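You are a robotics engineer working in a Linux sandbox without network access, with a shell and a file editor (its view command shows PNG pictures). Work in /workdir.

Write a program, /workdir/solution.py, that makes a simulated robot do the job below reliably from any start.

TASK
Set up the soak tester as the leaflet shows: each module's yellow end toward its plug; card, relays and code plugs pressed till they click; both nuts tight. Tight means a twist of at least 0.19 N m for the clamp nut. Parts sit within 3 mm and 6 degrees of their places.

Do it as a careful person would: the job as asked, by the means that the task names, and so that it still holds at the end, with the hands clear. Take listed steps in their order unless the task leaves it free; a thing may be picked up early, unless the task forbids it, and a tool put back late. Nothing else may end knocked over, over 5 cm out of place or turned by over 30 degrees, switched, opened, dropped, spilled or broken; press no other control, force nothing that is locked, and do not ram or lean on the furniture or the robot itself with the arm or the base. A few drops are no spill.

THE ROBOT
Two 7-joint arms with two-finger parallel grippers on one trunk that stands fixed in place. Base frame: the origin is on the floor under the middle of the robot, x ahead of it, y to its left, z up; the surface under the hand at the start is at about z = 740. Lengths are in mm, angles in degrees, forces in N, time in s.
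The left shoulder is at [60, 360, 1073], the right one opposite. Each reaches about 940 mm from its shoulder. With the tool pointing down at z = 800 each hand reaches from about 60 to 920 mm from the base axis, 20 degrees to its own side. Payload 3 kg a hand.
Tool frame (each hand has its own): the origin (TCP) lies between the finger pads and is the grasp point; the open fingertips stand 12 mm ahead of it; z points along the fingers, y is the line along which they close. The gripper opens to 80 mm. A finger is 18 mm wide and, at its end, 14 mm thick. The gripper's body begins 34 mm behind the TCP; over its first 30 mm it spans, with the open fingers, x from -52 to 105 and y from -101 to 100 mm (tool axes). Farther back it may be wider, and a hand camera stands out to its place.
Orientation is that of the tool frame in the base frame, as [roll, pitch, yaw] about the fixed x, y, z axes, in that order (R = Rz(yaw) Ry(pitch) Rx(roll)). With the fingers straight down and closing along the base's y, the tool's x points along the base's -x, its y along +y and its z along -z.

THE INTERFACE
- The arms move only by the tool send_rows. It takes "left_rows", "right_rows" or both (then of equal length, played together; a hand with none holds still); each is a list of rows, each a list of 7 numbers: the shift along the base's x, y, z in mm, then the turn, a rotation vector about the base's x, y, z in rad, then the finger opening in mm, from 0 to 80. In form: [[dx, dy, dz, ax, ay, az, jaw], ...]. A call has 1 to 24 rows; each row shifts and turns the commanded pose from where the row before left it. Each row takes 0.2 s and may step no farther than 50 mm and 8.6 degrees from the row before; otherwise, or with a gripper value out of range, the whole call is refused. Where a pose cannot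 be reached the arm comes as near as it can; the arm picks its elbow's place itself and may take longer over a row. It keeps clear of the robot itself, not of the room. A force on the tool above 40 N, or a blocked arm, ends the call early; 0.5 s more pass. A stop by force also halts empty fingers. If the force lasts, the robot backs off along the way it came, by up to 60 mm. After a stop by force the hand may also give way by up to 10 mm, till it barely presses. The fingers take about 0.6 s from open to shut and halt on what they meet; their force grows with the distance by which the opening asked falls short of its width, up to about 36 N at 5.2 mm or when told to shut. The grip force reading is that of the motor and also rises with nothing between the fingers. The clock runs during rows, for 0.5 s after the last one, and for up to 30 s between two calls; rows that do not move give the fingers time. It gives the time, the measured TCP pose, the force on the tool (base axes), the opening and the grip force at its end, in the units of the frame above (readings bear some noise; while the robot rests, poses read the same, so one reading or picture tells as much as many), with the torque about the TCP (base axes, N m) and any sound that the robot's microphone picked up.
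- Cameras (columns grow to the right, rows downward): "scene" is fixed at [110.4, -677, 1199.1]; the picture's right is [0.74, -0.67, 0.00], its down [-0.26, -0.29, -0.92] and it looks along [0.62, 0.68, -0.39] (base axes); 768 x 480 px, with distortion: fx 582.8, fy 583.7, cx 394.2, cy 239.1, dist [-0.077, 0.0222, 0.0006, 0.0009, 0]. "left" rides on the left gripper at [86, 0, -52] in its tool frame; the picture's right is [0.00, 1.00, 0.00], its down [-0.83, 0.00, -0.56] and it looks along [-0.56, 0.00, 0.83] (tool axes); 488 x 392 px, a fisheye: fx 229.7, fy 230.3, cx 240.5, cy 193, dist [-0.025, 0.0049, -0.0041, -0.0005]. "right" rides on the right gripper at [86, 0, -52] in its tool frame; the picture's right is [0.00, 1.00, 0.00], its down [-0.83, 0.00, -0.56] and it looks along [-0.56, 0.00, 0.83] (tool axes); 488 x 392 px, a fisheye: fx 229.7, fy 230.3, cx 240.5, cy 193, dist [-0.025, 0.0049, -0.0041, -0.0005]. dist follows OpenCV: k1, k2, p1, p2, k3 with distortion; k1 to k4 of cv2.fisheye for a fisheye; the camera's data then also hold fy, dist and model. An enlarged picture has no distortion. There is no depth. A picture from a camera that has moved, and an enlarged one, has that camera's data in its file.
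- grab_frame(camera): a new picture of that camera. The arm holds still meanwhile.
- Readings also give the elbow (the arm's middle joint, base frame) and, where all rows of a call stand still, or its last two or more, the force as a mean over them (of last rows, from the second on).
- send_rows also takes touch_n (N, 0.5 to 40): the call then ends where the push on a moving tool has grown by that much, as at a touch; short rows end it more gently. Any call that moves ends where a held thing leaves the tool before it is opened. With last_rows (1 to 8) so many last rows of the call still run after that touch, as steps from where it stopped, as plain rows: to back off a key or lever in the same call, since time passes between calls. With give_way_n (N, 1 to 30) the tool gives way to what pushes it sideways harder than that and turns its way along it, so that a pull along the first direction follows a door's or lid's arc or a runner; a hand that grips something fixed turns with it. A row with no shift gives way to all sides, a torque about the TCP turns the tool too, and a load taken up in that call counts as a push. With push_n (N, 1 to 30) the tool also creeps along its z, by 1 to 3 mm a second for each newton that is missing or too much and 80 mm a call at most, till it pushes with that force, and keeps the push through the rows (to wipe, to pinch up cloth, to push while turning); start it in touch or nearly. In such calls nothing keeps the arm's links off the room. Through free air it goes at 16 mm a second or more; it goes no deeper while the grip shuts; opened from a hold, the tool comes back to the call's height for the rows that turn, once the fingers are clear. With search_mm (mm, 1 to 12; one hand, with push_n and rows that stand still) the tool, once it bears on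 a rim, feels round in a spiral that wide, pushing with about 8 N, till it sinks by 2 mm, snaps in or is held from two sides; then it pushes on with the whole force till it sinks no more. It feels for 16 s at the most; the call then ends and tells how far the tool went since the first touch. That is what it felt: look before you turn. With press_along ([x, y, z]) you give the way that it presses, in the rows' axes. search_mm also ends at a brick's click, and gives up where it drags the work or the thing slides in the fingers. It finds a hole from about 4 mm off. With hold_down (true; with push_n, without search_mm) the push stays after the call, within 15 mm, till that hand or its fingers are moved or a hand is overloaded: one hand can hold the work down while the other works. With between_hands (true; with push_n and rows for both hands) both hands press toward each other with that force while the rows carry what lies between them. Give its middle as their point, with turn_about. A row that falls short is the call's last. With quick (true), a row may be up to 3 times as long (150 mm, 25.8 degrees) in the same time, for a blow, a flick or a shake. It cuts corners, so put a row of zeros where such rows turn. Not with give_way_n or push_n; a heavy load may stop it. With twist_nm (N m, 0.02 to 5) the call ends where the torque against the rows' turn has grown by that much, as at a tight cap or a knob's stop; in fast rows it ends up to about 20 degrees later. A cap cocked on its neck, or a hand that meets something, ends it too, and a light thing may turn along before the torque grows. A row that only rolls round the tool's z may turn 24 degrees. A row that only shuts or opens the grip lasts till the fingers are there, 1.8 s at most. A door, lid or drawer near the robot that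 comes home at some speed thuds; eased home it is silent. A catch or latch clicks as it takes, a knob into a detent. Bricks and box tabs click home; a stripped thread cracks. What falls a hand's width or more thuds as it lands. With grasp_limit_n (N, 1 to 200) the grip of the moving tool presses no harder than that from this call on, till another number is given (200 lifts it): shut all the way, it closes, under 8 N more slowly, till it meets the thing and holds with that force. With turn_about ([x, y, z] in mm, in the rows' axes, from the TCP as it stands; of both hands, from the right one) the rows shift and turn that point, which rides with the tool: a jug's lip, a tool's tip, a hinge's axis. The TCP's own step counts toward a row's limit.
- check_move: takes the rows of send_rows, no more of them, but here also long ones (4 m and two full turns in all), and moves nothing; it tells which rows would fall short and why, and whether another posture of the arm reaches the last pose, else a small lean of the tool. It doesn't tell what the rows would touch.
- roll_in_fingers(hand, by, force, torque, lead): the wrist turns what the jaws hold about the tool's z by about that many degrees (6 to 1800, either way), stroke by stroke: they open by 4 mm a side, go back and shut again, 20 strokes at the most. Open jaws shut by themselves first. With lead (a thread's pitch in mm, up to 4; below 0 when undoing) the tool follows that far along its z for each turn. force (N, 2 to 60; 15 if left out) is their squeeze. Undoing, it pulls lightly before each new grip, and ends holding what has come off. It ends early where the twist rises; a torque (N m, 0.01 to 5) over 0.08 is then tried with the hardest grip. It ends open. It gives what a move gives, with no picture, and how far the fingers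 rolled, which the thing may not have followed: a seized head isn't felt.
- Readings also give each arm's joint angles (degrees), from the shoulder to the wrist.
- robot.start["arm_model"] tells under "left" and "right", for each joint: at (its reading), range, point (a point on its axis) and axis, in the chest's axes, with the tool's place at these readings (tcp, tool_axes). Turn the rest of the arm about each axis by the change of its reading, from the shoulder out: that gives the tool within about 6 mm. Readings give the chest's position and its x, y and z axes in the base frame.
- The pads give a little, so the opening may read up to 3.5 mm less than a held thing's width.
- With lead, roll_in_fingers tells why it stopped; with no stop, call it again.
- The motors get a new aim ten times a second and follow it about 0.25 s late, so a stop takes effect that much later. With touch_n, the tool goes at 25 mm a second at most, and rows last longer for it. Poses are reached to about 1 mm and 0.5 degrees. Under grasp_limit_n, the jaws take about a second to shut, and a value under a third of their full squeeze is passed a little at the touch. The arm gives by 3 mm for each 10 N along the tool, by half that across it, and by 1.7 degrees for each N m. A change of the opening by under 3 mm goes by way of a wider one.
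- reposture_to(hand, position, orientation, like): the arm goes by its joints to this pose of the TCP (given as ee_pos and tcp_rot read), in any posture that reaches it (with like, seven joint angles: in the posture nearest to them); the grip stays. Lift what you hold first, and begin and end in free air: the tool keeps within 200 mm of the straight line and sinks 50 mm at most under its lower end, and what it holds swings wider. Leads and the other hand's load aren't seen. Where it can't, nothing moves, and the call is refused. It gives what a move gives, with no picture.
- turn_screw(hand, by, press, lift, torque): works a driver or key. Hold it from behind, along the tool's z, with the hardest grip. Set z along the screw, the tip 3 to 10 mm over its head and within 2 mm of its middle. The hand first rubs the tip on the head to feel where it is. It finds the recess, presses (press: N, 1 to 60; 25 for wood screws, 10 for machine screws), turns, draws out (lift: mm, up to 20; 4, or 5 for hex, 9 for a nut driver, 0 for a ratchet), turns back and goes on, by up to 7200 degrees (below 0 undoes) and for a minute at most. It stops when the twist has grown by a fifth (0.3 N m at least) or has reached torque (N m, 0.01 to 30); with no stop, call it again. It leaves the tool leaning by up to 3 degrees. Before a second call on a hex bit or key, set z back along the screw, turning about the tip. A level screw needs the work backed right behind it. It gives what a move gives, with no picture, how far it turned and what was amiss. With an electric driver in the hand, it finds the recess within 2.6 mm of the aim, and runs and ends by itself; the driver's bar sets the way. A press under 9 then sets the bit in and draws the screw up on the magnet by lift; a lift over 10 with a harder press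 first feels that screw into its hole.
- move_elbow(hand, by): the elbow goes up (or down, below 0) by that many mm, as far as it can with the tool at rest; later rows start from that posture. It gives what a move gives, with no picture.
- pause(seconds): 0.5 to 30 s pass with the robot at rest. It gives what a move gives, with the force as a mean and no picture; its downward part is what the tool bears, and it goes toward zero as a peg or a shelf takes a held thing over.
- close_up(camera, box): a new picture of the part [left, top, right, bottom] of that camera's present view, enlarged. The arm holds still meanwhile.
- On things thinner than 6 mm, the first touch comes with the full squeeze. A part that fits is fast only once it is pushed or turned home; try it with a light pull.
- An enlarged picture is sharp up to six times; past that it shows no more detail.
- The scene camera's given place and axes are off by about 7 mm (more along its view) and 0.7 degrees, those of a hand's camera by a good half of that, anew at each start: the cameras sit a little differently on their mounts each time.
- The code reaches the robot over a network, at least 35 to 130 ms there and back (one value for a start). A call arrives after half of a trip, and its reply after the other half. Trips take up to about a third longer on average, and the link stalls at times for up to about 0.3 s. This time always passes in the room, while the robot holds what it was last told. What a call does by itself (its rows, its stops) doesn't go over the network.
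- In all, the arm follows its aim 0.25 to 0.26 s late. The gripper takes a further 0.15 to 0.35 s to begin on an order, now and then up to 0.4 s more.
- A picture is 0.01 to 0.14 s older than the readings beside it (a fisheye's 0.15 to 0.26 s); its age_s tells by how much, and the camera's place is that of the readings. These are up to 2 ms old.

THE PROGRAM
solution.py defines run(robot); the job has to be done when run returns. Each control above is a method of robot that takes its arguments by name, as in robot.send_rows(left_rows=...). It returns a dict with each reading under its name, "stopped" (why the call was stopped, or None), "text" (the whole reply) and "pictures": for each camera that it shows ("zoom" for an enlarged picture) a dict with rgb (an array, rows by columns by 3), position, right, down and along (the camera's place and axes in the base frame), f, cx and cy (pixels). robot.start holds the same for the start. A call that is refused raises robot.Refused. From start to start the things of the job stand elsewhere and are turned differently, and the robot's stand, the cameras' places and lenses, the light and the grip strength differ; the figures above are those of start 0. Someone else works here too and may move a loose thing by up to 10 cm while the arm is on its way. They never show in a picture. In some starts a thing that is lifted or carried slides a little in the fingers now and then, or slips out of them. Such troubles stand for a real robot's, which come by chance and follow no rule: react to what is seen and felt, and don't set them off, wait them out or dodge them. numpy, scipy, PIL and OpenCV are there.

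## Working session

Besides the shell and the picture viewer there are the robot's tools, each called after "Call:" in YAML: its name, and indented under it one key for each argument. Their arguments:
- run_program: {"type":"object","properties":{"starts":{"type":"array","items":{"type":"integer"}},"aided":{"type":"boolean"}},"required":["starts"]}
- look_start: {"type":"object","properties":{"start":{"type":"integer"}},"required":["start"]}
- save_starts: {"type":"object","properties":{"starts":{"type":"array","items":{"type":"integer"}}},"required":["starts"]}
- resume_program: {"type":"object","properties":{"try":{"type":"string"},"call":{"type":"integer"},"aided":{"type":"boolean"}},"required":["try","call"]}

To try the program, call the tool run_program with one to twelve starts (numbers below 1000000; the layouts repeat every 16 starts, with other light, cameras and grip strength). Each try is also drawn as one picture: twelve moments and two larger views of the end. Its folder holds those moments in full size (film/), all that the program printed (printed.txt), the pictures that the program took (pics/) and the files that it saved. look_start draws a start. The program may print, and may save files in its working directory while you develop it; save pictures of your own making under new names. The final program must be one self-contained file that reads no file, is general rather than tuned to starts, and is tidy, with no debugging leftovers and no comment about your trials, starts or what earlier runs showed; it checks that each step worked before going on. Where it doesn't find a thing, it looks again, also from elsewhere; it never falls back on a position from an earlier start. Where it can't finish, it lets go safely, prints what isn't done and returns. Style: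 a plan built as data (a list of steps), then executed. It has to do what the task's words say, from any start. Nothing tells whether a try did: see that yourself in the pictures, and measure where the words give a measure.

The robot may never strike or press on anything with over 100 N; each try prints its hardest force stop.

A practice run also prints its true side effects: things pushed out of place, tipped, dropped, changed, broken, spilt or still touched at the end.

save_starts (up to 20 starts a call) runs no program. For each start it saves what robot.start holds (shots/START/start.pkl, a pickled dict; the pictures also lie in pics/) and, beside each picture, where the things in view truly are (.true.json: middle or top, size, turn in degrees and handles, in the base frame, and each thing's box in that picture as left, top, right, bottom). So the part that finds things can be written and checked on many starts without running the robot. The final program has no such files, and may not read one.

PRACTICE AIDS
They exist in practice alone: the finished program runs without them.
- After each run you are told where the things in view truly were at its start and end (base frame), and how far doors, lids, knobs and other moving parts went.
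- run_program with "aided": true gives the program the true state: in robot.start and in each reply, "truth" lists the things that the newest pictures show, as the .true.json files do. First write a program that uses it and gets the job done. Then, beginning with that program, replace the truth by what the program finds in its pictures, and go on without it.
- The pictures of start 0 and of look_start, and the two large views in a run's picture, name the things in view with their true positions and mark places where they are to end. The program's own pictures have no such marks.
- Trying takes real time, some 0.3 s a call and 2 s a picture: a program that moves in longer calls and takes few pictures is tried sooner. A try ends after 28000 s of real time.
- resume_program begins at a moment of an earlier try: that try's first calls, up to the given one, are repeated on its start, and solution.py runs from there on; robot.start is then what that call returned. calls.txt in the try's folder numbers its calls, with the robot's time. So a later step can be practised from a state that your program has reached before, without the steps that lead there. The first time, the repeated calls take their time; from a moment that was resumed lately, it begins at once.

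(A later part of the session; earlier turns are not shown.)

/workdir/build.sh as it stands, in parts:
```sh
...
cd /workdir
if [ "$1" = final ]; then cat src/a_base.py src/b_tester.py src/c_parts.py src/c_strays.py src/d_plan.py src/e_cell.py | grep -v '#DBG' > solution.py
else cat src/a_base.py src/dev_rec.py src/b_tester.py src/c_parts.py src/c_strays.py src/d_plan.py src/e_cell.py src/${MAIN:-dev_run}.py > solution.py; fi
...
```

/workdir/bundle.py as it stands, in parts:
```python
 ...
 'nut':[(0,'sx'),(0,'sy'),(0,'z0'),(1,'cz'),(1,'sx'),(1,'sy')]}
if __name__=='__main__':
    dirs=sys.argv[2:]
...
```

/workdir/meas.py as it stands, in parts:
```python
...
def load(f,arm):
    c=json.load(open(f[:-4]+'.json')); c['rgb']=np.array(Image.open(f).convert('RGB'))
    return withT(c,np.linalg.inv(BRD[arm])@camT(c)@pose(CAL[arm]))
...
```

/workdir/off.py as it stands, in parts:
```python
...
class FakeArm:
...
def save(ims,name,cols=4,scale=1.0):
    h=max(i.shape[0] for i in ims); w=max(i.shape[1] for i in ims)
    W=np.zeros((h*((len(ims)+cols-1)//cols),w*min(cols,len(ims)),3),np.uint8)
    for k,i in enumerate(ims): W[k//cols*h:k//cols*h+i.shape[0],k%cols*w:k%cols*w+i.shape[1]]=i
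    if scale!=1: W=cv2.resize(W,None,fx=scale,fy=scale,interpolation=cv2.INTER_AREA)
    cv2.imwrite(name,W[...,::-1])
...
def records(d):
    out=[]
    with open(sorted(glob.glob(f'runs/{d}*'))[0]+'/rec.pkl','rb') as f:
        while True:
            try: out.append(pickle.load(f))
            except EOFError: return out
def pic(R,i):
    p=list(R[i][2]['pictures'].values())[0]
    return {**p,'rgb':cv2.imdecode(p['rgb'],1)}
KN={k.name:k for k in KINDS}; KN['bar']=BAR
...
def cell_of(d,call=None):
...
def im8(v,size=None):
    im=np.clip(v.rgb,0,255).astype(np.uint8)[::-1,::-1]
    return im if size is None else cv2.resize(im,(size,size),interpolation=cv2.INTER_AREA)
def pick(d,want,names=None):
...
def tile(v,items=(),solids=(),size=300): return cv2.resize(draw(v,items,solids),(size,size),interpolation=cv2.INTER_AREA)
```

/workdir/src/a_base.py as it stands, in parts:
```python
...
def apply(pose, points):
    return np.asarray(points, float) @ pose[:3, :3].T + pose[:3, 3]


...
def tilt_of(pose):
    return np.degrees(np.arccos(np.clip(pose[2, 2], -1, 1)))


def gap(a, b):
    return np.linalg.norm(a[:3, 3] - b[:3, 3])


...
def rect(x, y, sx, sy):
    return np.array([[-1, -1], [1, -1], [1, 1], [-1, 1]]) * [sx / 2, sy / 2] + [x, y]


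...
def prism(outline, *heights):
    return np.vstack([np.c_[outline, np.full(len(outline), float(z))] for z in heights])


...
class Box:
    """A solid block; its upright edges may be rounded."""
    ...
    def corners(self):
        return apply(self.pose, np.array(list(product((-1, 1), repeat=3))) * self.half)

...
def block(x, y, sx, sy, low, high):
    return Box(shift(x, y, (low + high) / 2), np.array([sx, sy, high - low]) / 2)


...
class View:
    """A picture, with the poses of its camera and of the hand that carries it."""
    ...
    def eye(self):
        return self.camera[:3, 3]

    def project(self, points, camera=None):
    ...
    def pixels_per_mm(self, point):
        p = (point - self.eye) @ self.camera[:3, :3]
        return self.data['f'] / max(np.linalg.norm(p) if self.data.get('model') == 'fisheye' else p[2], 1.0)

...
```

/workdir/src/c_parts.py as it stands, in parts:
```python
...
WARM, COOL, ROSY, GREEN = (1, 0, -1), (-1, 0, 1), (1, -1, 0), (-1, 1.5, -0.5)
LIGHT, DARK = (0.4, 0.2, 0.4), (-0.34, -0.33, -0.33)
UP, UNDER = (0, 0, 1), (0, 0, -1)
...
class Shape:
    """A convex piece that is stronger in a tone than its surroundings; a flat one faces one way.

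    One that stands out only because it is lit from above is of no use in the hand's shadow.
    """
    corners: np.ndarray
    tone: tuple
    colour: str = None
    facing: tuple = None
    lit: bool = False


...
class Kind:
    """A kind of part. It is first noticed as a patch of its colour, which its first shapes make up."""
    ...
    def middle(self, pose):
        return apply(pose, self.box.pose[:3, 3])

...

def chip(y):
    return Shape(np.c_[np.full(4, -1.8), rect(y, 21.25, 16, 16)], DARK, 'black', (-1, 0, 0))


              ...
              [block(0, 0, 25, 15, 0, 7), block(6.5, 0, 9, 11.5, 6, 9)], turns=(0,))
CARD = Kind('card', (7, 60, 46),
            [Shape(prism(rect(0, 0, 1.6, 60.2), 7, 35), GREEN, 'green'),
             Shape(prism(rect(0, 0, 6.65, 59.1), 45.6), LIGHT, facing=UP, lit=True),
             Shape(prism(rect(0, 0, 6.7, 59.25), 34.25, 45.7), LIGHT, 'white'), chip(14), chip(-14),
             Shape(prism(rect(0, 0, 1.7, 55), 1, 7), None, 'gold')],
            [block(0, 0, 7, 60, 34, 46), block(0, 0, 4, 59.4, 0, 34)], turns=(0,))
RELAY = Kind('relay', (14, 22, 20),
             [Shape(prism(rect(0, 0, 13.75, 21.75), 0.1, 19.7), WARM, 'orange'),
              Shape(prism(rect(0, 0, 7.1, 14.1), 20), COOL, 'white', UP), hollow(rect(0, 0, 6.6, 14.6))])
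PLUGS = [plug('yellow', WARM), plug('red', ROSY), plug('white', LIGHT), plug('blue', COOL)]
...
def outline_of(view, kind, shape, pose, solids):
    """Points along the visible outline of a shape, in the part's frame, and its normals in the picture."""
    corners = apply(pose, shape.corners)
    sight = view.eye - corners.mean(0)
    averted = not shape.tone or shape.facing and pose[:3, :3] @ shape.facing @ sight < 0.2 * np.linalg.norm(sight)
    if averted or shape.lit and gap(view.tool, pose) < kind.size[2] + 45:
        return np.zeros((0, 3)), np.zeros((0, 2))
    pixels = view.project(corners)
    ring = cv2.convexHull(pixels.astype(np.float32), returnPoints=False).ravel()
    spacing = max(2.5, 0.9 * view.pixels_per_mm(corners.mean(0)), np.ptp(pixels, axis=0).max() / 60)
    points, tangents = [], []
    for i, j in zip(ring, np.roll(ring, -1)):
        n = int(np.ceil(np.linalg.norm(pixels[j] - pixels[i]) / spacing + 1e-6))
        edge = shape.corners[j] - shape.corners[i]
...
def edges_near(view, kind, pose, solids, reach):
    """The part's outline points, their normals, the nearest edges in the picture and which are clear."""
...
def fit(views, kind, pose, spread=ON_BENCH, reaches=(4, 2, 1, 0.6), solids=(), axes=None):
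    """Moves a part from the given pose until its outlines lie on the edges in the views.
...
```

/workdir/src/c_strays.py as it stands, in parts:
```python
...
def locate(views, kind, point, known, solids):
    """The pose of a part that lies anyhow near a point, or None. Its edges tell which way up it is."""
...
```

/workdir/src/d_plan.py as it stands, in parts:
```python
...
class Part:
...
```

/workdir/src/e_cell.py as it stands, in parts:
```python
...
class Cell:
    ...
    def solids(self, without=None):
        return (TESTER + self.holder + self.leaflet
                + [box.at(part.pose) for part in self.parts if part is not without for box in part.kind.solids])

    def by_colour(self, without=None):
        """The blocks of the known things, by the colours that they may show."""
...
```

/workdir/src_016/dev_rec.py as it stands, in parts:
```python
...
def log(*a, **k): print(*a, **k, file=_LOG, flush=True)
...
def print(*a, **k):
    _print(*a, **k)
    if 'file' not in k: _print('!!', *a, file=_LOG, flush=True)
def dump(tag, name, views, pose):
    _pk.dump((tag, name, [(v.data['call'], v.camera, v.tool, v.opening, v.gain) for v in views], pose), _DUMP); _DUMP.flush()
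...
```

```bash
cd /workdir && sed 's/  */ /g' runs/020_start42/log.txt | awk '/^clamp bar call/{f=1} f' | sed 's/array//g' | cut -c1-200 | head -14; cat > t4.py <<'E'
from off import *
R=records('020_start42')
c=[i for i,r in enumerate(R) if r[2].get('stopped') and 'left the tool' in r[2]['stopped']][-1]
for i in range(c-2,c+6):
    name,kw,r=R[i]
    print(i,name,{k:(v if 'rows' not in k else (len(v),np.round(np.sum(v,0)[:3],1),v[-1][6])) for k,v in kw.items()},r.get('left_ee_pos'),r.get('left_tcp_rot'),r.get('left_width'),r.get('left_wrist_force'),r.get('left_wrist_torque'),r.get('left_grasp_force'),r.get('heard'))
ims=[pic(R,i)['rgb'][::-1,::-1] for i in range(c-3,c+12) if R[i][2].get('pictures') and R[i][1].get('camera')=='left'][:3]
save(ims,'/tmp/a.png',3)
E
python t4.py
```

```text
clamp bar call 968 left via [-130. 100.] [0. 0. 1.] 14.1 [157.68 284.11] -30 grip 20.6 [ -0. -90. 30.14] [-14. -27. 90.]
 seen 1 [-0.57 -0.2 -0. ] 0.98 0.98 z -15.0
 seen 2 [ 0.16 0.38 -0.09] 0.93 0.88 z -15.1
 seen 3 [0.39 0.41 0.19] 0.84 0.74 z -14.9
 grip 20.2 [0.73 1.01 0.16] [ 0.08 -0.05 -0.2 ] 0.91
!! clamp bar: the left arm was stopped: stopped in row 15 (left hand): the held thing left the tool; the commanded pose is n
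TROUBLE call 982 [-129.51 190.9 26.51] snap [ 14. 50. 4. 84. 12. 69. -79.]
LOST clamp bar from [157.68 284.11 -15.04] stop [-129.51 190.9 26.51] call 983 snap
survey 0 {'clamp bar': 1} [([ 246.25, -157.99])]
 odd [([-130.26, 99.65, 11.99])] []
 locate clamp bar 40/0.12/28 17/0.14/34 locate clamp bar 68/0.17/36 18/0.06/152 -> None call 1010
!! clamp bar: no clamp bar is within reach
TROUBLE call 1010 [-187.93 158.61 155.76] snap [ 84. 52. -47. 87. 6. 55. 90.]
survey 1 {'clamp bar': 1} [([ 246.25, -157.99])]
980 send_rows {'left_rows': (4, array([0., 0., 8.]), 0.0)} [892.3, 156.8, 777.9] [-153.8, 7.1, -116.8] 20.2 [0.1, 0.5, -0.2] [-0.06, 0.04, 0.0] 25.3 None
981 send_rows {'left_rows': (24, array([-241.1,   -5.7,   76.6]), 0.0)} [652.3, 155.0, 854.8] [-169.0, -3.0, 140.1] 28.4 [0.8, 5.3, -0.4] [0.52, -0.05, 0.97] 25.1 None
982 send_rows {'left_rows': (16, array([ -0. ,  -9.9, -75. ]), 0.0)} [650.7, 141.0, 780.0] [-153.9, 6.5, 93.2] 0.0 [-0.4, 0.9, 0.8] [0.12, -0.01, 0.01] 19.4 None
983 send_rows {'left_rows': (3, array([0., 0., 0.]), 0.0)} [650.7, 140.9, 780.1] [-153.9, 6.5, 93.2] 0.0 [0.7, -0.1, -0.5] [0.15, 0.0, -0.03] 19.3 None
984 send_rows {'left_rows': (5, array([0., 0., 0.]), 6.0)} [650.7, 141.1, 780.8] [-153.8, 6.5, 93.2] 6.0 [0.1, 0.3, -2.0] [-0.01, 0.01, 0.02] 0.1 None
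985 send_rows {'left_rows': (9, array([ 0. ,  0. , 63.5]), 6.0)} [650.5, 140.9, 844.2] [-153.8, 6.3, 93.2] 6.4 [0.6, -0.1, -1.8] [0.09, 0.06, 0.01] 1.1 None
986 send_rows {'left_rows': (18, array([ 29.7, -60.7, 135.6]), 80.0)} [679.5, 80.6, 979.4] [-179.6, 0.2, 179.8] 80.0 [-0.1, -0.3, -1.2] [-0.07, 0.13, -0.02] 0.0 None
987 grab_frame {'camera': 'left'} None None None None None None None
```

View /tmp/a.png

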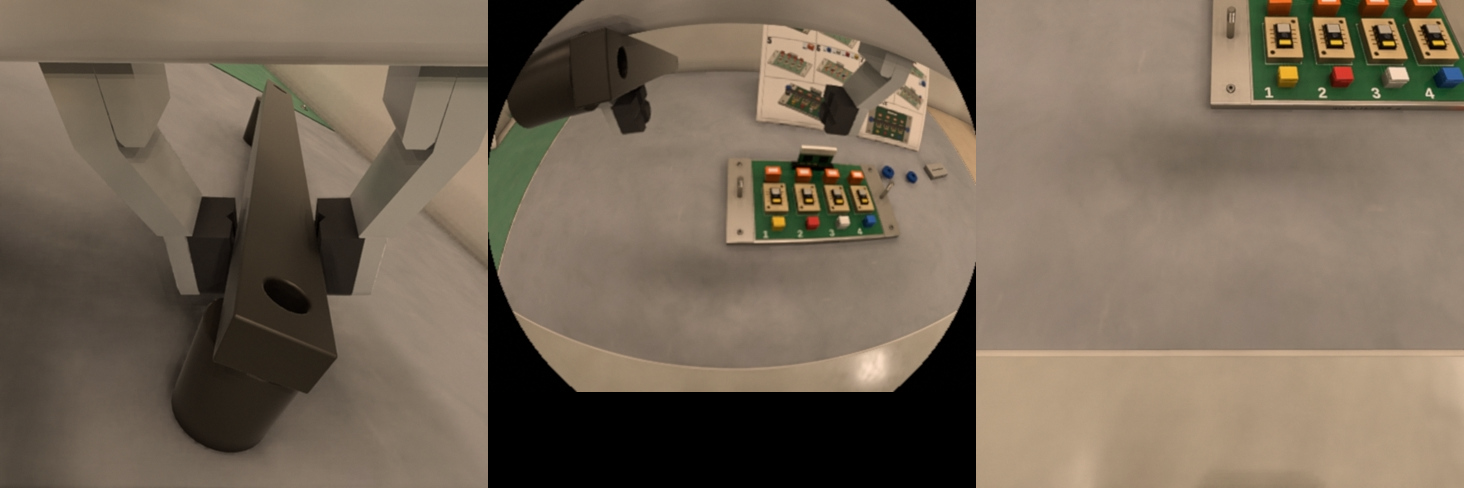

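```bash
cd /workdir && for d in runs/01[4569]_* runs/020_*; do sed 's/  */ /g' $d/log.txt | awk -v d=${d:5} '/^clamp bar call/{printf "\n%s ", d; $1="";$2="";$3="";$4=""; printf "%s", $0; f=1} /^(left nut|right nut|socket|!!)/{f=0} f&&/^ hand/{printf " | %s", $0}' | sed 's/\[0. 0. 1.\]//; s/  */ /g' | cut -c1-190; done | grep -v "^$" | awk 'NR<=48'
```

```text
014_start0 left via [-130. 40.] 13.8 [131.84 173.55] -172 grip 21 [ -0. -70. 30.14] [26. 14. 86.]
014_start0 left via [-190. 40.] 13.8 [132. 173.52] -171 grip 21 [ -0. -70. 30.14] [26. 14. 86.]
014_start0 left via [-130. 40.] 13.9 [132.07 173.28] -171 grip 21 [ -0. -70. 30.14] [26. 14. 86.]
014_start0 left via [-130. 40.] 13.9 [132.16 173.55] -172 grip 21 [ -0. -70. 30.14] [26. 14. 86.]
014_start1 left via [-190. 40.] 4.7 [103.54 327.01] -4 grip 21 [ 0. 0. 29.] [-11. -11. 90.]
014_start1 left via [-190. 40.] 4.7 [103.56 327.04] -4 grip 21 [ 0. 0. 29.] [-11. -11. 90.]
014_start1 left via [-130. 40.] 4.8 [103.73 326.5 ] -4 grip 21 [ 0. 0. 29.] [-11. -11. 90.]
014_start1 left via [-190. 40.] 4.7 [103.4 327.01] -4 grip 21 [ 0. 0. 29.] [-11. -11. 90.] | hand [ 0.8 0.01 -0.19] [-0.05 0.15 -0.04] 1.0 17.5
014_start1 right final 3.6 [-190. 40.] 0 grip 18 [ 0. 0. 29.6] [ 3. -3. 90.]
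014_start2 left via [-130. 40.] 9.5 [125.93 263.71] -172 grip 21 [ -0. -50. 29.6] [19. 13. 88.]
014_start2 left via [-130. 40.] 9.5 [125.66 263.76] -172 grip 21 [ -0. -50. 29.6] [19. 13. 88.]
014_start2 left via [-190. 40.] 9.5 [125.82 263.61] -172 grip 21 [ -0. -50. 29.6] [19. 13. 88.]
014_start2 left via [-130. 40.] 9.5 [125.68 263.66] -172 grip 21 [ -0. -50. 29.6] [19. 13. 88.]
014_start3 left via [-190. 40.] 5.8 [106.04 320.66] -3 grip 21 [ 0. 0. 29.6] [-14. -8. 89.]
014_start3 left via [-130. 40.] 5.7 [105.76 320.45] -3 grip 21 [ 0. 0. 29.6] [-14. -8. 89.]
014_start3 left via [-190. 40.] 5.8 [106.05 320.63] -3 grip 21 [ 0. 0. 29.6] [-14. -8. 89.]
014_start3 left via [-130. 40.] 5.7 [105.75 320.47] -3 grip 21 [ 0. 0. 29.6] [-14. -8. 89.]
014_start4 left via [-190. 40.] 4.4 [ 87.2 279.76] -4 grip 21 [ 0. 0. 29.] [-11. -11. 90.]
014_start4 left via [-190. 40.] 4.4 [ 87.25 279.84] -4 grip 21 [ 0. 0. 29.] [-11. -11. 90.]
014_start4 left via [-130. 40.] 4.4 [ 88.13 280.14] -4 grip 21 [ 0. 0. 29.] [-11. -11. 90.] | hand [ 0.09 -0.13 0.3 ] [ 0. -0.23 -0.22] 0.94 19.0
014_start4 right final 3.5 [-130. 40.] 0 grip 18 [ 0. 0. 29.6] [ 3. -3. 90.]
014_start4 right final 3.5 [-121.79 39.74] 0 grip 18 [ 0. 0. 29.6] [ 3. -3. 90.]
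014_start5 left via [-190. 40.] 6.5 [106.19 281.89] -2 grip 21 [ 0. 0. 29.] [-16. -16. 89.] | hand [ 0.07 -0.29 0.39] [-0.01 -0.56 -0.04] 0.93 19.5
014_start5 right final 3.5 [-190. 40.] 0 grip 18 [ 0. 0. 29.6] [ 3. -3. 90.]
014_start5 right final 3.5 [-182.2 40.38] -1 grip 18 [ 0. 0. 29.6] [ 3. -3. 90.]
014_start5 right final 3.5 [-182.3 40.42] -1 grip 18 [ 0. 0. 29.6] [ 3. -3. 90.]
014_start6 left via [-190. 40.] 3.1 [ 76.65 304.82] -176 grip 21 [ 0. 0. 29.] [ 6. 6. 90.]
014_start6 left via [-190. 40.] 3.1 [ 76.54 304.76] -176 grip 21 [ 0. 0. 29.] [ 6. 6. 90.]
014_start6 left via [-130. 40.] 3.1 [ 76.71 305.01] -176 grip 21 [ 0. 0. 29.] [ 6. 6. 90.]
014_start6 left via [-130. 40.] 3.1 [ 76.57 304.46] -176 grip 21 [ 0. 0. 29.] [ 6. 6. 90.]
014_start7 left via [-130. 40.] 6.6 [104. 246.16] -176 grip 21 [ 0. 0. 29.6] [19. 13. 88.]
014_start7 left via [-130. 40.] 6.6 [103.71 245.94] -177 grip 21 [ 0. 0. 29.6] [19. 13. 88.]
014_start7 left via [-130. 40.] 6.6 [103.83 246.19] -177 grip 21 [ 0. 0. 29.6] [19. 13. 88.]
014_start7 left via [-130. 40.] 6.6 [103.7 246.25] -177 grip 21 [ 0. 0. 29.] [16. 16. 89.]
014_start8 left via [-130. 40.] 4.9 [ 94.01 247.01] -171 grip 21 [ 0. 0. 30.14] [17. 5. 88.] | hand [-0.07 0.1 0.19] [ 0.02 0.17 -0.01] 0.94 18.8
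014_start8 right final 3.5 [-130. 40.] 0 grip 18 [ 0. 0. 29.6] [ 3. -3. 90.]
014_start8 right final 3.5 [-134.63 39.64] 0 grip 18 [ 0. 0. 29.6] [ 3. -3. 90.]
014_start8 right final 3.5 [-133.95 -7.81] 0 grip 18 [ 0. 0. 29.6] [ 3. -3. 90.]
014_start8 right final 3.5 [-134.37 39.66] 0 grip 18 [ 0. 0. 29.6] [ 3. -3. 90.]
014_start9 left via [-190. 40.] 6.6 [117.13 303.74] -15 grip 21 [ 0. 0. 29.6] [-13. -19. 90.]
014_start9 left via [-190. 40.] 6.6 [116.74 304.09] -15 grip 21 [ 0. 0. 29.6] [-13. -19. 90.]
014_start9 left via [-190. 40.] 6.7 [117.27 303.89] -15 grip 21 [ 0. 0. 29.6] [-13. -19. 90.]
014_start9 left via [-190. 40.] 6.5 [116.23 303.68] -15 grip 21 [ 0. 0. 29.6] [-13. -19. 90.]
015_start0 left via [-110. 0.] 14.0 [132.7 174.05] -172 grip 20.6 [ -0. -70. 30.14] [26. 14. 86.] | hand [ 0.25 -0.01 -0.52] [-0.07 0.25 0.07] 0.78 20.0
015_start0 right final 2.8 [-110. 0.] 0 grip 18.0 [ 0. 0. 29.6] [ 3. -3. 90.] | hand [-0.02 0.07 0.09] [-0.01 -0.12 0.03] 0.94 17.7
015_start2 left via [-170. 40.] 9.4 [124.74 262.92] -172 grip 20.6 [ -0. -50. 29.6] [19. 13. 88.] | hand [ 0.07 0.06 -0.01] [ 0.06 0.12 -0.04] 0.83 19.8
015_start2 right final 2.8 [-170. 40.] 0 grip 18.0 [ 0. 0. 29.6] [ 3. -3. 90.] | hand [-0.01 0.04 -0.18] [ 0.04 -0.03 0.04] 0.97 18.2
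015_start4 left via [-190. 100.] 4.4 [ 87.24 279.54] -4 grip 20.0 [ 0. 0. 29.] [-11. -11. 90.] | hand [-0.14 -0.81 0.04] [ 0.1 -0.3 0.03] 0.98 19.2
```

```bash
cd /workdir && sed 's/  */ /g' runs/020_start45/log.txt | awk '/^card call/{f=1} f' | grep -v "^survey\| odd" | sed 's/array//g' | cut -c1-230 | head -22; cat > t4.py <<'E'
from off import *
ims=[]
for tag,kind,ev,pose in pick('020_start45',['miss','examine'],['card'])[1:5]:
    ims+=[tile(v,[(kind,pose)] if tag=='miss' else [],size=320) for v in ev[-2:]]
save(ims,'/tmp/a.png',4)
E
python t4.py
```

```text
card call 586 right final 3.5 [ 63.93 -339.02] -29 grip 60.0 [ 0. 0. 42.35] [ 0. -20. 0.]
 seen 1 [-1.06 -0.03 0. ] 0.93 0.93 z -7.9
 seen 2 [ 0.12 0.7 -0.51] 0.92 0.9 z -8.4
 seen 3 [-0.45 -0.35 0.77] 0.82 0.62 z -7.7
 grip 59.4 [ 0.09 0.16 -0.29] [-0.06 0. -0.05] 0.78
!! card: test drop
TROUBLE call 599 [66.25 -1.01 65.69] [ 11. 71. 22. 51. -39. 45. 40.]
LOST card from [ 63.93 -339.02 -7.92] stop [66.45 -0.81 65.99] call 600 
 locate card 88/0.80/75 241/0.37/93 locate card 186/0.55/63 75/0.65/79 locate card 333/0.57/13 241/0.27/14 locate card 338/0.57/13 366/0.44/13 -> (([88.52, 20.31, 19.49]), ([-0.07, -0.22, 0.97]), 175) call 628
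card call 628 right via [-152.61 -52.8 ] [-0.64 0. 0.77] 17.7 [90.55 25.13] 175 grip 60.0 [ 2.95 0. 43.72] [ 0. 20. 0.]
 seen 1 [-1.16 1.3 -0.02] 0.43 0.43 z -2.9
!! card: the card is not where it was
TROUBLE call 631 [ 20.52 68. 167.73] [ -3. 62. 47. 70. -60. 42. -118.]
 locate card 223/0.41/89 145/0.22/68 locate card 234/0.41/88 291/0.30/88 locate card 201/0.17/90 202/0.16/87 locate card 236/0.40/87 207/0.17/90 -> None call 669
 locate card 148/0.30/94 44/0.27/90 locate card 142/0.29/90 174/0.19/98 locate card 312/0.24/4 215/0.20/3 locate card 238/0.29/8 309/0.24/4 -> None call 677
 locate card 285/0.20/106 238/0.17/86 locate card 275/0.21/73 194/0.25/78 locate card 266/0.28/2 189/0.20/6 locate card 267/0.28/2 216/0.27/11 -> None call 685
 locate card 547/0.37/79 locate card 943/0.64/76 587/0.59/76 locate card 532/0.51/102 260/0.26/84 locate card 945/0.64/76 940/0.63/76 -> (([66.62, 10.26, 36.64]), ([ 0.01, -0.97, 0.24]), 1) call 694
card call 694 right via [-213. 160.] [-0.91 -0.42 0. ] 12.8 [ 67.12 -12.06] 1 grip 46.0 [-1.93 -2.3 23. ] [ -38. -104. 104.]
 seen 1 [ 1.37 -0.12 -0.11] 0.83 0.83 z 31.0
 seen 2 [ 0.15 -0.06 0.09] 0.72 0.54 z 31.1
 seen 3 [-0.04 -0.23 0.37] 0.71 0.6 z 31.5
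 grip 45.6 [-0.64 -0.96 0.9 ] [-0.84 0.39 1.28] 0.65
```

View /tmp/a.png

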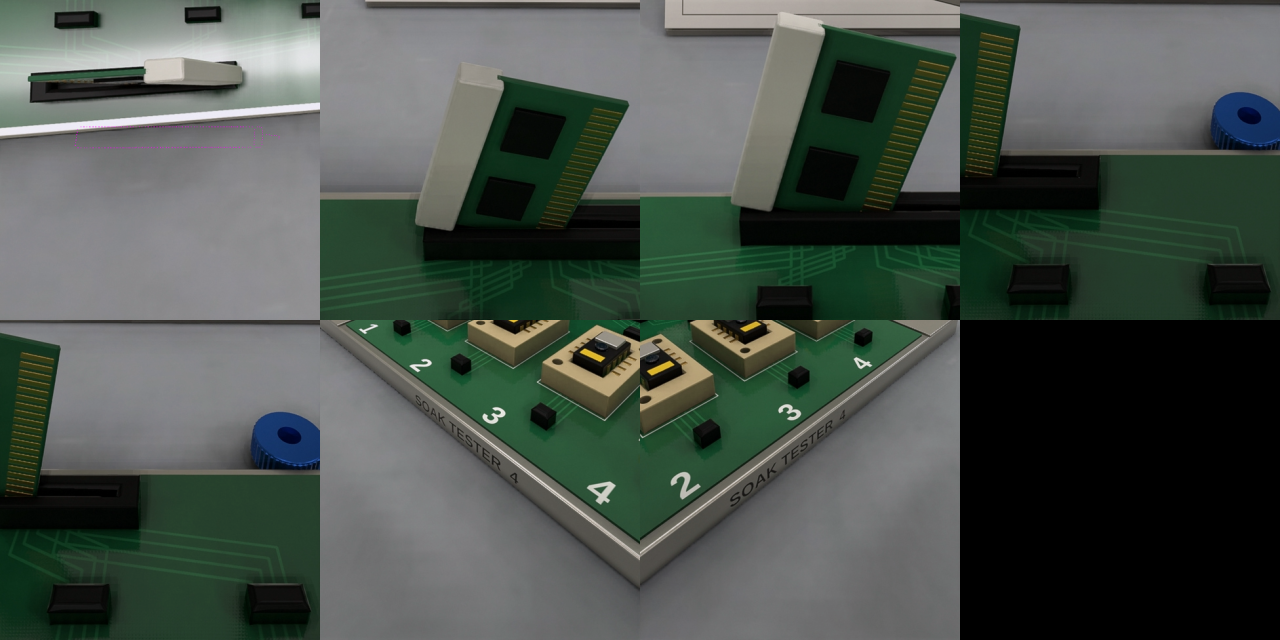

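```bash
cd /workdir && sed 's/  */ /g' runs/020_start45/log.txt | awk '/^card call 694/{f=1} f' | grep -v "^survey\| odd\|TROUBLE" | sed 's/array//g' | cut -c1-230 | sed -n 6,30p; cat > t4.py <<'E'
from off import *
ims=[]
for tag,kind,ev,pose in pick('020_start45',['miss'],['card'])[1:4]:
    ims+=[tile(v,[(kind,pose)],size=320) for v in ev[-3:]]
save(ims,'/tmp/a.png',4)
E
python t4.py
```

```text
 PIVOT? 0.46
 hand [-0.37 0.63 -1.18] [0.05 2.89 0.24] 0.45 45.6
 down -1.72 [ 33. 51. 9. 96. 44. 21. -94.]
 locate card 1103/0.76/84 locate card 1103/0.76/84 689/0.78/85 locate card 1101/0.76/84 606/0.42/90 locate card 1103/0.76/84 1103/0.76/84 -> (([-189.7 , 157.66, -11.08]), ([-1. , -0. , 0.1]), -1) call 722
card call 722 left final 19.5 [-212.58 158.2 ] -1 grip 60.0 [-11.35 0. 44.19] [ 0. -40. 0.]
 REPOSTURE right [ 125. 20. -141. 143. 16. 54. -27.]
 seen 1 [ 0.7 0.11 -1.76] 0.73 0.73 z -15.1
 seen 2 [ 0.53 -0.54 -2.45] 0.6 0.49 z -17.6
!! card: the card is not where it was
 locate card 1080/0.74/85 706/0.49/87 locate card 1079/0.74/85 729/0.80/85 locate card 1079/0.74/85 824/0.57/88 locate card 1079/0.74/85 1079/0.74/85 -> (([-190. , 157.68, -11.03]), ([-1. , -0. , 0.09]), -1) call 756
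card call 756 left final 20.0 [-212.91 158.16] -1 grip 60.0 [-12.49 0. 43.22] [ 0. -40. 0.]
 seen 1 [ 0.95 0.23 -2.06] 0.73 0.73 z -15.1
 seen 2 [-0.17 -0.17 0.93] 0.59 0.47 z -14.2
!! card: the card is not where it was
 locate card 1082/0.74/85 locate card 1079/0.74/85 730/0.80/85 locate card 1078/0.73/85 834/0.57/88 locate card 1079/0.74/85 1079/0.74/85 -> (([-189.88, 157.61, -11.1 ]), ([-1. , -0. , 0.09]), -1) call 790
card call 790 left final 20.1 [-212.78 158.11] -1 grip 60.0 [-12.49 0. 43.22] [ 0. -40. 0.]
 REPOSTURE right [ 116. 23. -132. 143. 20. 55. -30.]
 seen 1 [ 0.5 -0.03 -1.94] 0.73 0.73 z -15.1
 seen 2 [-0.14 0.02 1.34] 0.65 0.6 z -13.8
!! card: the card is not where it was
 locate card 1151/0.78/85 locate card 1150/0.78/85 762/0.84/85 locate card 1151/0.78/85 577/0.40/92 locate card 1150/0.78/85 1150/0.78/85 -> (([-189.79, 157.63, -11.29]), ([-1. , -0. , 0.09]), -1) call 832
card call 832 left final 20.1 [-212.69 158.1 ] -1 grip 60.0 [-12.49 0. 43.22] [ 0. -40. 0.]
 seen 1 [ 0.86 0.4 -2.27] 0.76 0.76 z -15.7
 seen 2 [ 0.5 -0.71 -2.08] 0.59 0.49 z -17.8
!! card: the card is not where it was
```

View /tmp/a.png

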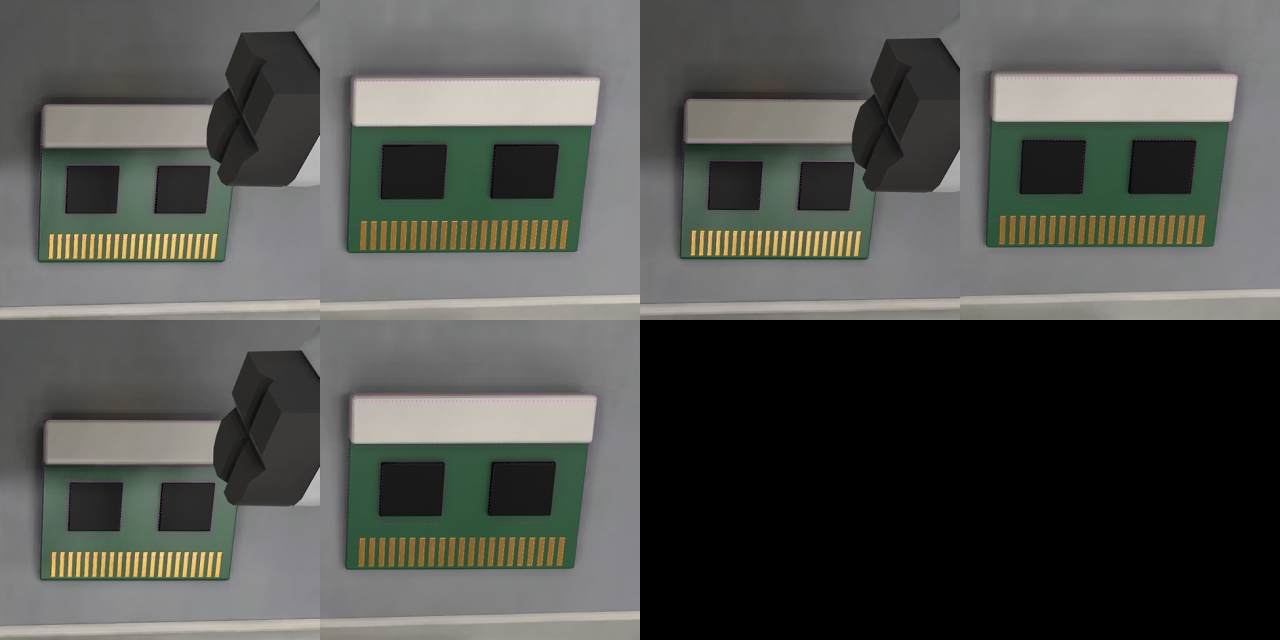

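```bash
cd /workdir && cat > t4.py <<'E'
from off import *
import collections
sets=[]
for d,idx in (('020_start45',(-1,-2)),('020_start38',(0,)),('020_start41',(-1,)),('020_start43',(0,2)),('020_start48',(0,)),('020_start47',(0,)),('020_start42',(0,))):
    cell=cell_of(d); S=pick(d,['examine'],['card'])
    for i in idx:
        tag,kind,ev,(point,kn)=S[i]; cell.parts=[Part(KN[a],p) for a,p in kn]
        import io,contextlib
        with contextlib.redirect_stdout(io.StringIO()): p=locate(ev,kind,point,cell.by_colour(),cell.solids())
        if p is not None: sets.append((d,[(v.data,v.camera,v.tool,v.opening,v.gain) for v in ev],p,[(b.pose,b.half,b.radius) for b in cell.solids()]))
pickle.dump(sets,open('/tmp/cards.pkl','wb')); print(len(sets))
E
python t4.py; cat > t7.py <<'E'
from off import *
import collections
def cards():
    for d,vs,p,sol in pickle.load(open('/tmp/cards.pkl','rb')):
        views=[]
        for data,cam,tool,op,gain in vs:
            v=View(data,FakeArm(np.eye(4),np.eye(4),gain,op)); v.camera,v.tool=cam,tool; views.append(v)
        yield d,views,p,[Box(*b) for b in sol]
if __name__=='__main__':
  acc=collections.defaultdict(list)
  for d,views,p,sol in cards():
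    f=fit(views,CARD,p,(3,3,3,8,8,8),(2,1,.6,.4),sol); p=f.pose; print(d,f.count,round(f.share,2),CARD.middle(p),round(tilt_of(p)))
    for v in views:
        for k,sh in enumerate(CARD.shapes):
            one=Kind('x',CARD.size,[sh]+[replace(s,tone=None) for s in CARD.shapes if s is not sh],CARD.solids)
            e=edges_near(v,one,p,sol,1.2)
            if not e: continue
            pts,nor,px,ok=e; miss=((px-v.project(apply(p,pts)))*nor).sum(1)/v.pixels_per_mm(p[:3,3])
            lo,hi=sh.corners.min(0),sh.corners.max(0)
            for q,m,o in zip(pts,miss,ok):
                key=tuple('-' if abs(q[a]-lo[a])<1e-6 else '+' if abs(q[a]-hi[a])<1e-6 else '.' for a in range(3))
                acc[(k,key[0],'s' if key[1]!='.' else '.',key[2])].append((m,o))
  for k in sorted(acc):
    a=np.array(acc[k]); 
    if len(a)>60: print(k,len(a),'clear',a[:,1].mean().round(2),'miss',np.percentile(a[a[:,1]>0,0],[15,50,85]) if a[:,1].any() else '')
E
python t7.py
```

```text
9
020_start45 1151 0.78 [-189.79  157.63  -11.29] 85
020_start45 1077 0.73 [-189.88  157.61  -11.09] 85
020_start38 1055 0.8 [ 117.18 -252.28  -11.73] 84
020_start41 1226 0.77 [-155.49 -126.89  -11.75] 84
020_start43 996 0.84 [ 125.04 -181.16  -11.56] 85
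020_start43 1163 0.76 [-160.18   42.25  -11.31] 86
020_start48 1056 0.99 [ 142.19 -224.53  -12.31] 84
020_start47 1022 0.84 [ 116.61 -111.27  -11.52] 84
020_start42 1047 0.89 [  70.26 -231.91    2.17] 102
(0, '+', 's', '.') 720 clear 0.99 miss [-0.7  -0.45 -0.13]
(0, '-', '.', '+') 613 clear 1.0 miss [-0.49 -0.4  -0.2 ]
(0, '-', '.', '-') 270 clear 0.01 miss [-0.68 -0.4  -0.11]
(0, '-', 's', '.') 1047 clear 1.0 miss [-0.11 -0.01  0.09]
(1, '+', '.', '-') 291 clear 0.99 miss [-0.07  0.05  0.15]
(1, '-', '.', '-') 304 clear 0.01 miss [1.03 1.05 1.07]
(1, '.', 's', '-') 64 clear 0.61 miss [-0.7   0.27  0.88]
(2, '+', '.', '+') 533 clear 0.99 miss [-0.25 -0.09 -0.02]
(2, '+', 's', '.') 307 clear 0.88 miss [-0.38 -0.03  0.17]
(2, '-', '.', '+') 1592 clear 1.0 miss [-0.02  0.05  0.27]
(2, '-', '.', '-') 648 clear 1.0 miss [-0.34 -0.11  0.08]
(2, '-', 's', '.') 494 clear 1.0 miss [-0.1   0.02  0.17]
(2, '.', 's', '+') 156 clear 0.79 miss [-0.77 -0.17  0.16]
(2, '.', 's', '-') 118 clear 0.81 miss [-0.88 -0.35 -0.01]
(3, '-', '.', '+') 617 clear 1.0 miss [-0.13 -0.02  0.31]
(3, '-', '.', '-') 553 clear 0.32 miss [-1.23 -0.92 -0.46]
(3, '-', 's', '.') 1195 clear 0.96 miss [-0.07  0.06  0.35]
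(4, '-', '.', '+') 630 clear 1.0 miss [-0.13 -0.03  0.28]
(4, '-', '.', '-') 570 clear 0.33 miss [-1.21 -0.85 -0.42]
(4, '-', 's', '.') 1197 clear 0.96 miss [-0.07  0.04  0.33]
```

```bash
cd /workdir && python - <<'E'
import re
p='src/c_parts.py'; s=open(p).read()
s=s.replace('''def chip(y):
    return Shape(np.c_[np.full(4, -1.8), rect(y, 21.25, 16, 16)], DARK, 'black', (-1, 0, 0))
''','''def chip(side, y):
    return Shape(np.c_[np.full(4, 1.8 * side), rect(y, 22, 16.1, 14.5)], DARK, 'black', (side, 0, 0))
''')
a=s.index("CARD = Kind("); b=s.index("RELAY = Kind(")
s=s[:a]+'''CARD = Kind('card', (7, 60, 46),
            [Shape(prism(rect(0, 0, 1.6, 60.2), 7, 35), None, 'green'),
             Shape(prism(rect(0, 0, 1.0, 60.1), 0, 34.6), GREEN),
             Shape(prism(rect(0, 0, 1.7, 55), 1, 7), None, 'gold'),
             Shape(prism(rect(0, 0, 6.65, 59.1), 45.6), LIGHT, facing=UP, lit=True),
             Shape(prism(rect(0, 0, 6.7, 59.25), 34.25, 45.7), LIGHT, 'white')]
            + [chip(side, y) for side in (-1, 1) for y in (14, -14)],
            [block(0, 0, 7, 60, 34, 46), block(0, 0, 4, 59.4, 0, 34)])
'''+s[b:]
s=s.replace("if averted or shape.lit and gap(view.tool, pose) < kind.size[2] + 45:","if averted or shape.lit and (tilt_of(pose) > 30 or gap(view.tool, pose) < kind.size[2] + 45):")
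s=s.replace("One that stands out only because it is lit from above is of no use in the hand's shadow.","One that stands out only because it is lit from above is of no use aslant or in the hand's shadow.")
open(p,'w').write(s)
E
python t7.py
```

```text
020_start45 1416 0.97 [-189.77  157.63  -11.25] 85
020_start45 1398 0.94 [-189.87  157.6   -10.9 ] 86
020_start38 1469 0.98 [ 117.22 -252.31  -11.32] 87
020_start41 1358 0.98 [-155.51 -126.91  -11.63] 85
020_start43 1417 0.95 [ 125.06 -181.15  -11.5 ] 86
020_start43 1355 0.95 [-160.11   42.18  -11.5 ] 86
020_start48 1453 0.99 [ 142.49 -224.42  -12.  ] 86
020_start47 1391 0.95 [ 116.76 -111.28  -11.43] 85
020_start42 1218 0.91 [  70.39 -232.12    2.43] 103
(1, '+', '.', '-') 1206 clear 0.99 miss [-0.5  -0.26 -0.01]
(1, '+', 's', '.') 846 clear 1.0 miss [-0.49 -0.24 -0.04]
(1, '-', '.', '+') 1118 clear 1.0 miss [-0.36 -0.14  0.  ]
(1, '-', '.', '-') 306 clear 1.0 miss [-0.1   0.    0.15]
(1, '-', 's', '.') 921 clear 0.99 miss [-0.07  0.04  0.14]
(4, '+', '.', '+') 534 clear 0.99 miss [-0.27 -0.17 -0.06]
(4, '+', '.', '-') 72 clear 0.89 miss [0.14 0.36 0.44]
(4, '+', 's', '.') 302 clear 0.88 miss [-0.34 -0.08  0.14]
(4, '-', '.', '+') 1591 clear 1.0 miss [-0.03  0.06  0.27]
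(4, '-', '.', '-') 588 clear 1.0 miss [-0.27 -0.07  0.13]
(4, '-', 's', '.') 491 clear 1.0 miss [-0.05  0.06  0.21]
(4, '.', 's', '+') 157 clear 0.77 miss [-0.72 -0.2   0.07]
(4, '.', 's', '-') 122 clear 0.82 miss [-0.81 -0.29  0.03]
(5, '-', '.', '+') 618 clear 1.0 miss [-0.3  -0.1   0.16]
(5, '-', '.', '-') 630 clear 1.0 miss [-0.27 -0.01  0.46]
(5, '-', 's', '.') 1092 clear 1.0 miss [-0.12  0.02  0.36]
(6, '-', '.', '+') 634 clear 0.99 miss [-0.33 -0.11  0.09]
(6, '-', '.', '-') 646 clear 1.0 miss [-0.33 -0.04  0.46]
(6, '-', 's', '.') 1090 clear 1.0 miss [-0.13 -0.04  0.38]
```

```bash
cd /workdir && sed 's/  */ /g' runs/020_start39/log.txt | awk '/^module 3 call/{f=1} f' | grep -v "^ seen\|TROUBLE" | sed 's/array//g' | cut -c1-200 | head -30 | tail -24; cat > t4.py <<'E'
from off import *
S=pick('020_start39',['examine'],['module'])
save([im8(v,320) for v in S[-1][2]],'/tmp/a.png',4)
E
python t4.py
```

```text
 odd [([-40.53, 62.4 , 7.55])] [([-39.43, 63.81, 9. ]), ([-8.84, 51.77, 9. ]), ([-1.03, -5.51, 9. ]), ([ -1.07, -52.6 , 9. ])]
 locate module 422/0.84/33 404/0.84/34 locate module 421/0.84/33 275/0.77/146 -> (([-40.47, 62.63, 7.8 ]), ([0. , 0.55, 0.84]), 11) call 441
module 3 call 441 right final 7.4 [-128.16 53.75] -2 grip 15.0 [ 0. 0. 14.8] [0. 0. 0.]
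 REPOSTURE left [ 112. 25. -128. 143. 24. 56. -33.]
 grip 14.0 [0.01 0.24 0.16] [ 0.01 -0. -0.1 ] 0.97
 hand [-0. -0. -0.07] [ 0.03 -0. -0.07] 0.99 14.0
 over (0, 0) [1.28 0.48] left 1.51 of 0.75 [0.78 0.18] [ 0.7 -0.2 2.3] 
 over (1.1, 0) [-0.13 0.38] left 2.71 of 0.75 [ 0.18 -0.92] [0.3 0.5 1.1] 
 hand [-0. -0.01 0. ] [ 0.03 -0. -0.1 ] 0.99 14.0
 over (-1.1, 0) [ 0.07 -0.42] left 1.71 of 0.75 [ 0.77 -0.02] [ 1.4 -0.3 0.9] 
 over (0, 0.9) [-0.64 0.38] left 1.41 of 0.75 [ 0.06 -0.11] [-0.7 -0.4 3.5] 
 over (0, -0.9) [ 0.17 -0.12] left 1.51 of 0.75 [0.27 0.39] [-1.6 1.3 1.6] 
 hand [-0. -0.01 0. ] [ 0.03 -0. -0.1 ] 0.99 14.0
 over (2.2, 0) [-0.36 -0.13] left 2.62 of 0.75 [-0.06 -0.13] [-0.6 -1.1 0.8] 
 over (-2.2, 0) [-1.06 0.23] left 2.71 of 0.75 [ 0.04 -0.26] [ 1.3 -0.5 0.3] 
 over (1.2, 1.1) [-0.17 -0.74] left 2.72 of 0.75 [0.43 0.06] [-0.2 -0.7 0. ] 
 hand [-0. 0.01 -0. ] [ 0.01 -0. -0.03] 0.99 14.0
 over (-1.2, -1.1) [ 0.24 -0.14] left 1.72 of 0.75 [0.54 0.26] [3.4 1.4 0.6] 
 over (1.2, -1.1) [0.14 0.58] left 1.72 of 0.75 [-0.26 0.18] [-1.1 1.6 0.3] 
 over (-1.2, 1.1) [0.02 0.06] left 2.72 of 0.75 [0.62 0.86] [ 0.3 -0.4 -0.5] 
 hand [-0. 0. 0.] [ 0.01 -0. -0.01] 0.99 14.0
 over (3.3, 0) [0.14 0.7 ] left 2.73 of 0.75 [0.04 0.8 ] [-0.3 -0.3 0.5] 
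 over (-3.3, 0) [ 0.24 -0.26] left 2.72 of 0.75 [ 0.44 -0.26] [-0.3 0.2 0.9] 
!! module 3: the module does not go in
```

View /tmp/a.png

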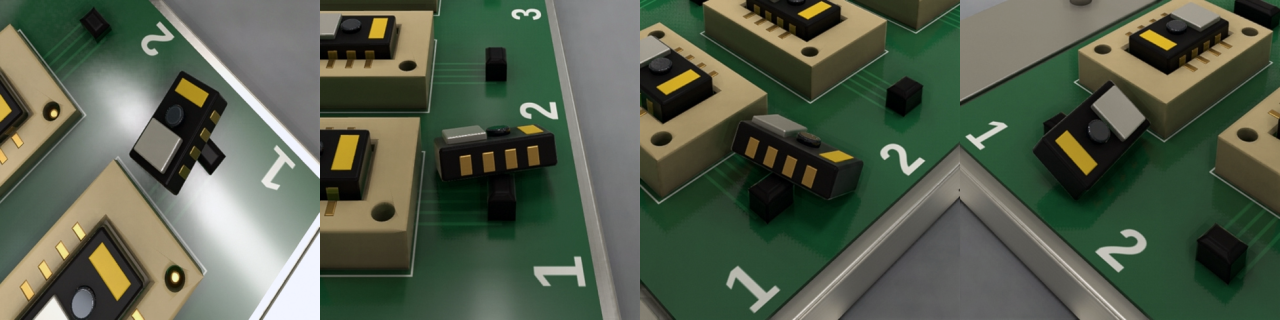

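```bash
cd /workdir && python - <<'E'
import re,glob
for f in sorted(glob.glob('runs/01[69]_*/log.txt')+glob.glob('runs/020_*/log.txt')):
    txt=open(f).read()
    for m in re.finditer(r'^(module \d) call \d+ (\w+) final.*?(?=^\S)',txt,re.S|re.M):
        b=m.group(0); h=[float(x) for x in re.findall(r'left (-?[\d.]+) of',b)]
        if len(h)>1 or h and h[0]>1.1:
            z=re.findall(r'seen 3.* z (\S+)',b); g=re.search(r'grip (\S+) \[.*\] (\[.*\])',b.split('\n')[0]); s=re.findall(r'seated (\[.*?\])',b); gz=re.findall(r'  grip \S+ (\[.*?\])',b)
            print(f[5:16],m.group(1)[-1],m.group(2)[0],'z',z,g.group(1),re.sub(' +',' ',g.group(2)),re.sub(' +',' ',gz[0]),h[:7],re.sub(' +',' ',s[0]) if s else 'FAIL')
E
```

```text
016_start18 1 l z ['-13.6'] 15.0 [ 0. -4. 0.] [-0.01 0.05 0.5 ] [3.34, 2.74, 1.23] [-0.22 -0.5 0.01]
016_start21 3 l z ['-13.7'] 15.0 [ 0. -25. 0.] [ 0.02 -0.05 1.26] [2.15, 3.26, 2.52, 2.92, 3.02, 2.96, 2.66] FAIL
016_start24 2 l z ['-13.8'] 15.0 [ 0. -12. 0.] [ 0. -0.01 1.02] [1.6, 1.39] [ 0.46 -0.34 -0.03]
016_start26 4 r z ['-13.5'] 15.0 [0. 0. 0.] [-0. 0.13 0.41] [1.33] [-0.1 -0.15 0.49]
016_start28 2 l z ['-13.8'] 15.0 [ 0. -12. 0.] [ 0.01 -0.02 -0.03] [3.31, 3.01, 0.22] [-0.44 -0.18 0.41]
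016_start28 3 l z ['-13.8'] 15.0 [ 0. -25. 0.] [0. 0. 0.] [1.69, 1.68, 2.08, 1.48, 2.78, 2.19, 2.08] [-0.62 -0.51 0.3 ]
016_start28 4 r z ['-13.9'] 15.0 [0. 0. 0.] [-0. -0.05 0.2 ] [2.7, 4.0, 1.66, 0.86] [0.03 0.4 0.22]
016_start29 1 l z ['-13.9'] 15.0 [ 0. -4. 0.] [0. 0.04 1.56] [2.1, 2.6, 2.71, 2.2, 2.21, 3.0, 2.8] FAIL
019_start34 3 l z ['-13.6'] 15.0 [ 0. -20. 0.] [-0.01 -0.01 0.43] [1.68, 2.37, 1.44, 1.55, 1.55, 2.83, 3.02] FAIL
020_start38 1 l z ['-14.3'] 15.0 [ 0. -4. 0.] [-0.18 0.2 0.06] [1.15] [-0.36 0.83 0.23]
020_start38 2 r z ['10.1'] 15.0 [ 0. -12. 0.] [0. 0.15 0.37] [1.88, 2.69, 3.2, 0.79] [ 0.13 -0.19 0.06]
020_start38 3 r z ['-13.7'] 25.0 [ 0. 0. 90.] [0.01 0.02 1.59] [4.78, 4.18, 2.99, 3.99, 3.99, 5.07, 2.67] FAIL
020_start38 3 r z ['-13.6'] 25.0 [ 0. 0. 90.] [0.01 0.06 0.08] [2.38, 0.48] [0.18 0.78 0.45]
020_start39 3 r z ['-13.6'] 15.0 [0. 0. 0.] [0.01 0.24 0.16] [1.51, 2.71, 1.71, 1.41, 1.51, 2.62, 2.71] FAIL
020_start41 2 l z ['-14.1'] 15.0 [ 0. -12. 0.] [0.01 0.07 0.33] [1.22] [ 0.74 -0.16 -0.33]
020_start41 3 l z ['-14.0'] 15.0 [ 0. -20. 0.] [-0. 0. 1.67] [2.25, 2.25, 2.86, 2.06, 2.26, 2.95, 2.94] FAIL
020_start41 3 l z ['-14.4'] 15.0 [ 0. -20. 0.] [0. 0.06 0.88] [1.44, 1.84, 3.53, 1.23] [-0.53 0.76 0.19]
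020_start43 4 r z ['-15.0'] 15.0 [0. 0. 0.] [-0. 0.07 1.58] [1.73, 1.53, 2.02, 1.71, 1.82, 3.31, 3.9] FAIL
020_start43 4 r z ['-13.7'] 15.0 [0. 0. 0.] [-0. 0.01 0.22] [1.21] [-0.02 0.37 0.01]
020_start45 1 l z ['-14.0'] 15.0 [ 0. -4. 0.] [0.07 0.17 0.45] [1.44, 2.84, 3.06, 1.46, 2.96, 3.86, 2.86] FAIL
020_start48 3 l z ['-13.4'] 15.0 [ 0. -25. 0.] [-0. -0. 0.81] [1.17] [-0.88 0.08 0.44]
020_start49 1 l z ['-13.7'] 15.0 [ 0. -4. 0.] [0. 0.01 0.88] [1.37] [0.71 0.78 0.28]
020_start49 3 l z ['-13.3'] 15.0 [ 0. -25. 0.] [0.01 0.02 0.41] [2.47, 2.48, 2.1, 0.2] [ 0.06 0.18 -0.08]
020_start49 4 r z ['-13.1'] 25.0 [ 13. -13. 89.] [ 0.05 -0.02 0.5 ] [1.23] [-0.32 -0.08 0.1 ]
```

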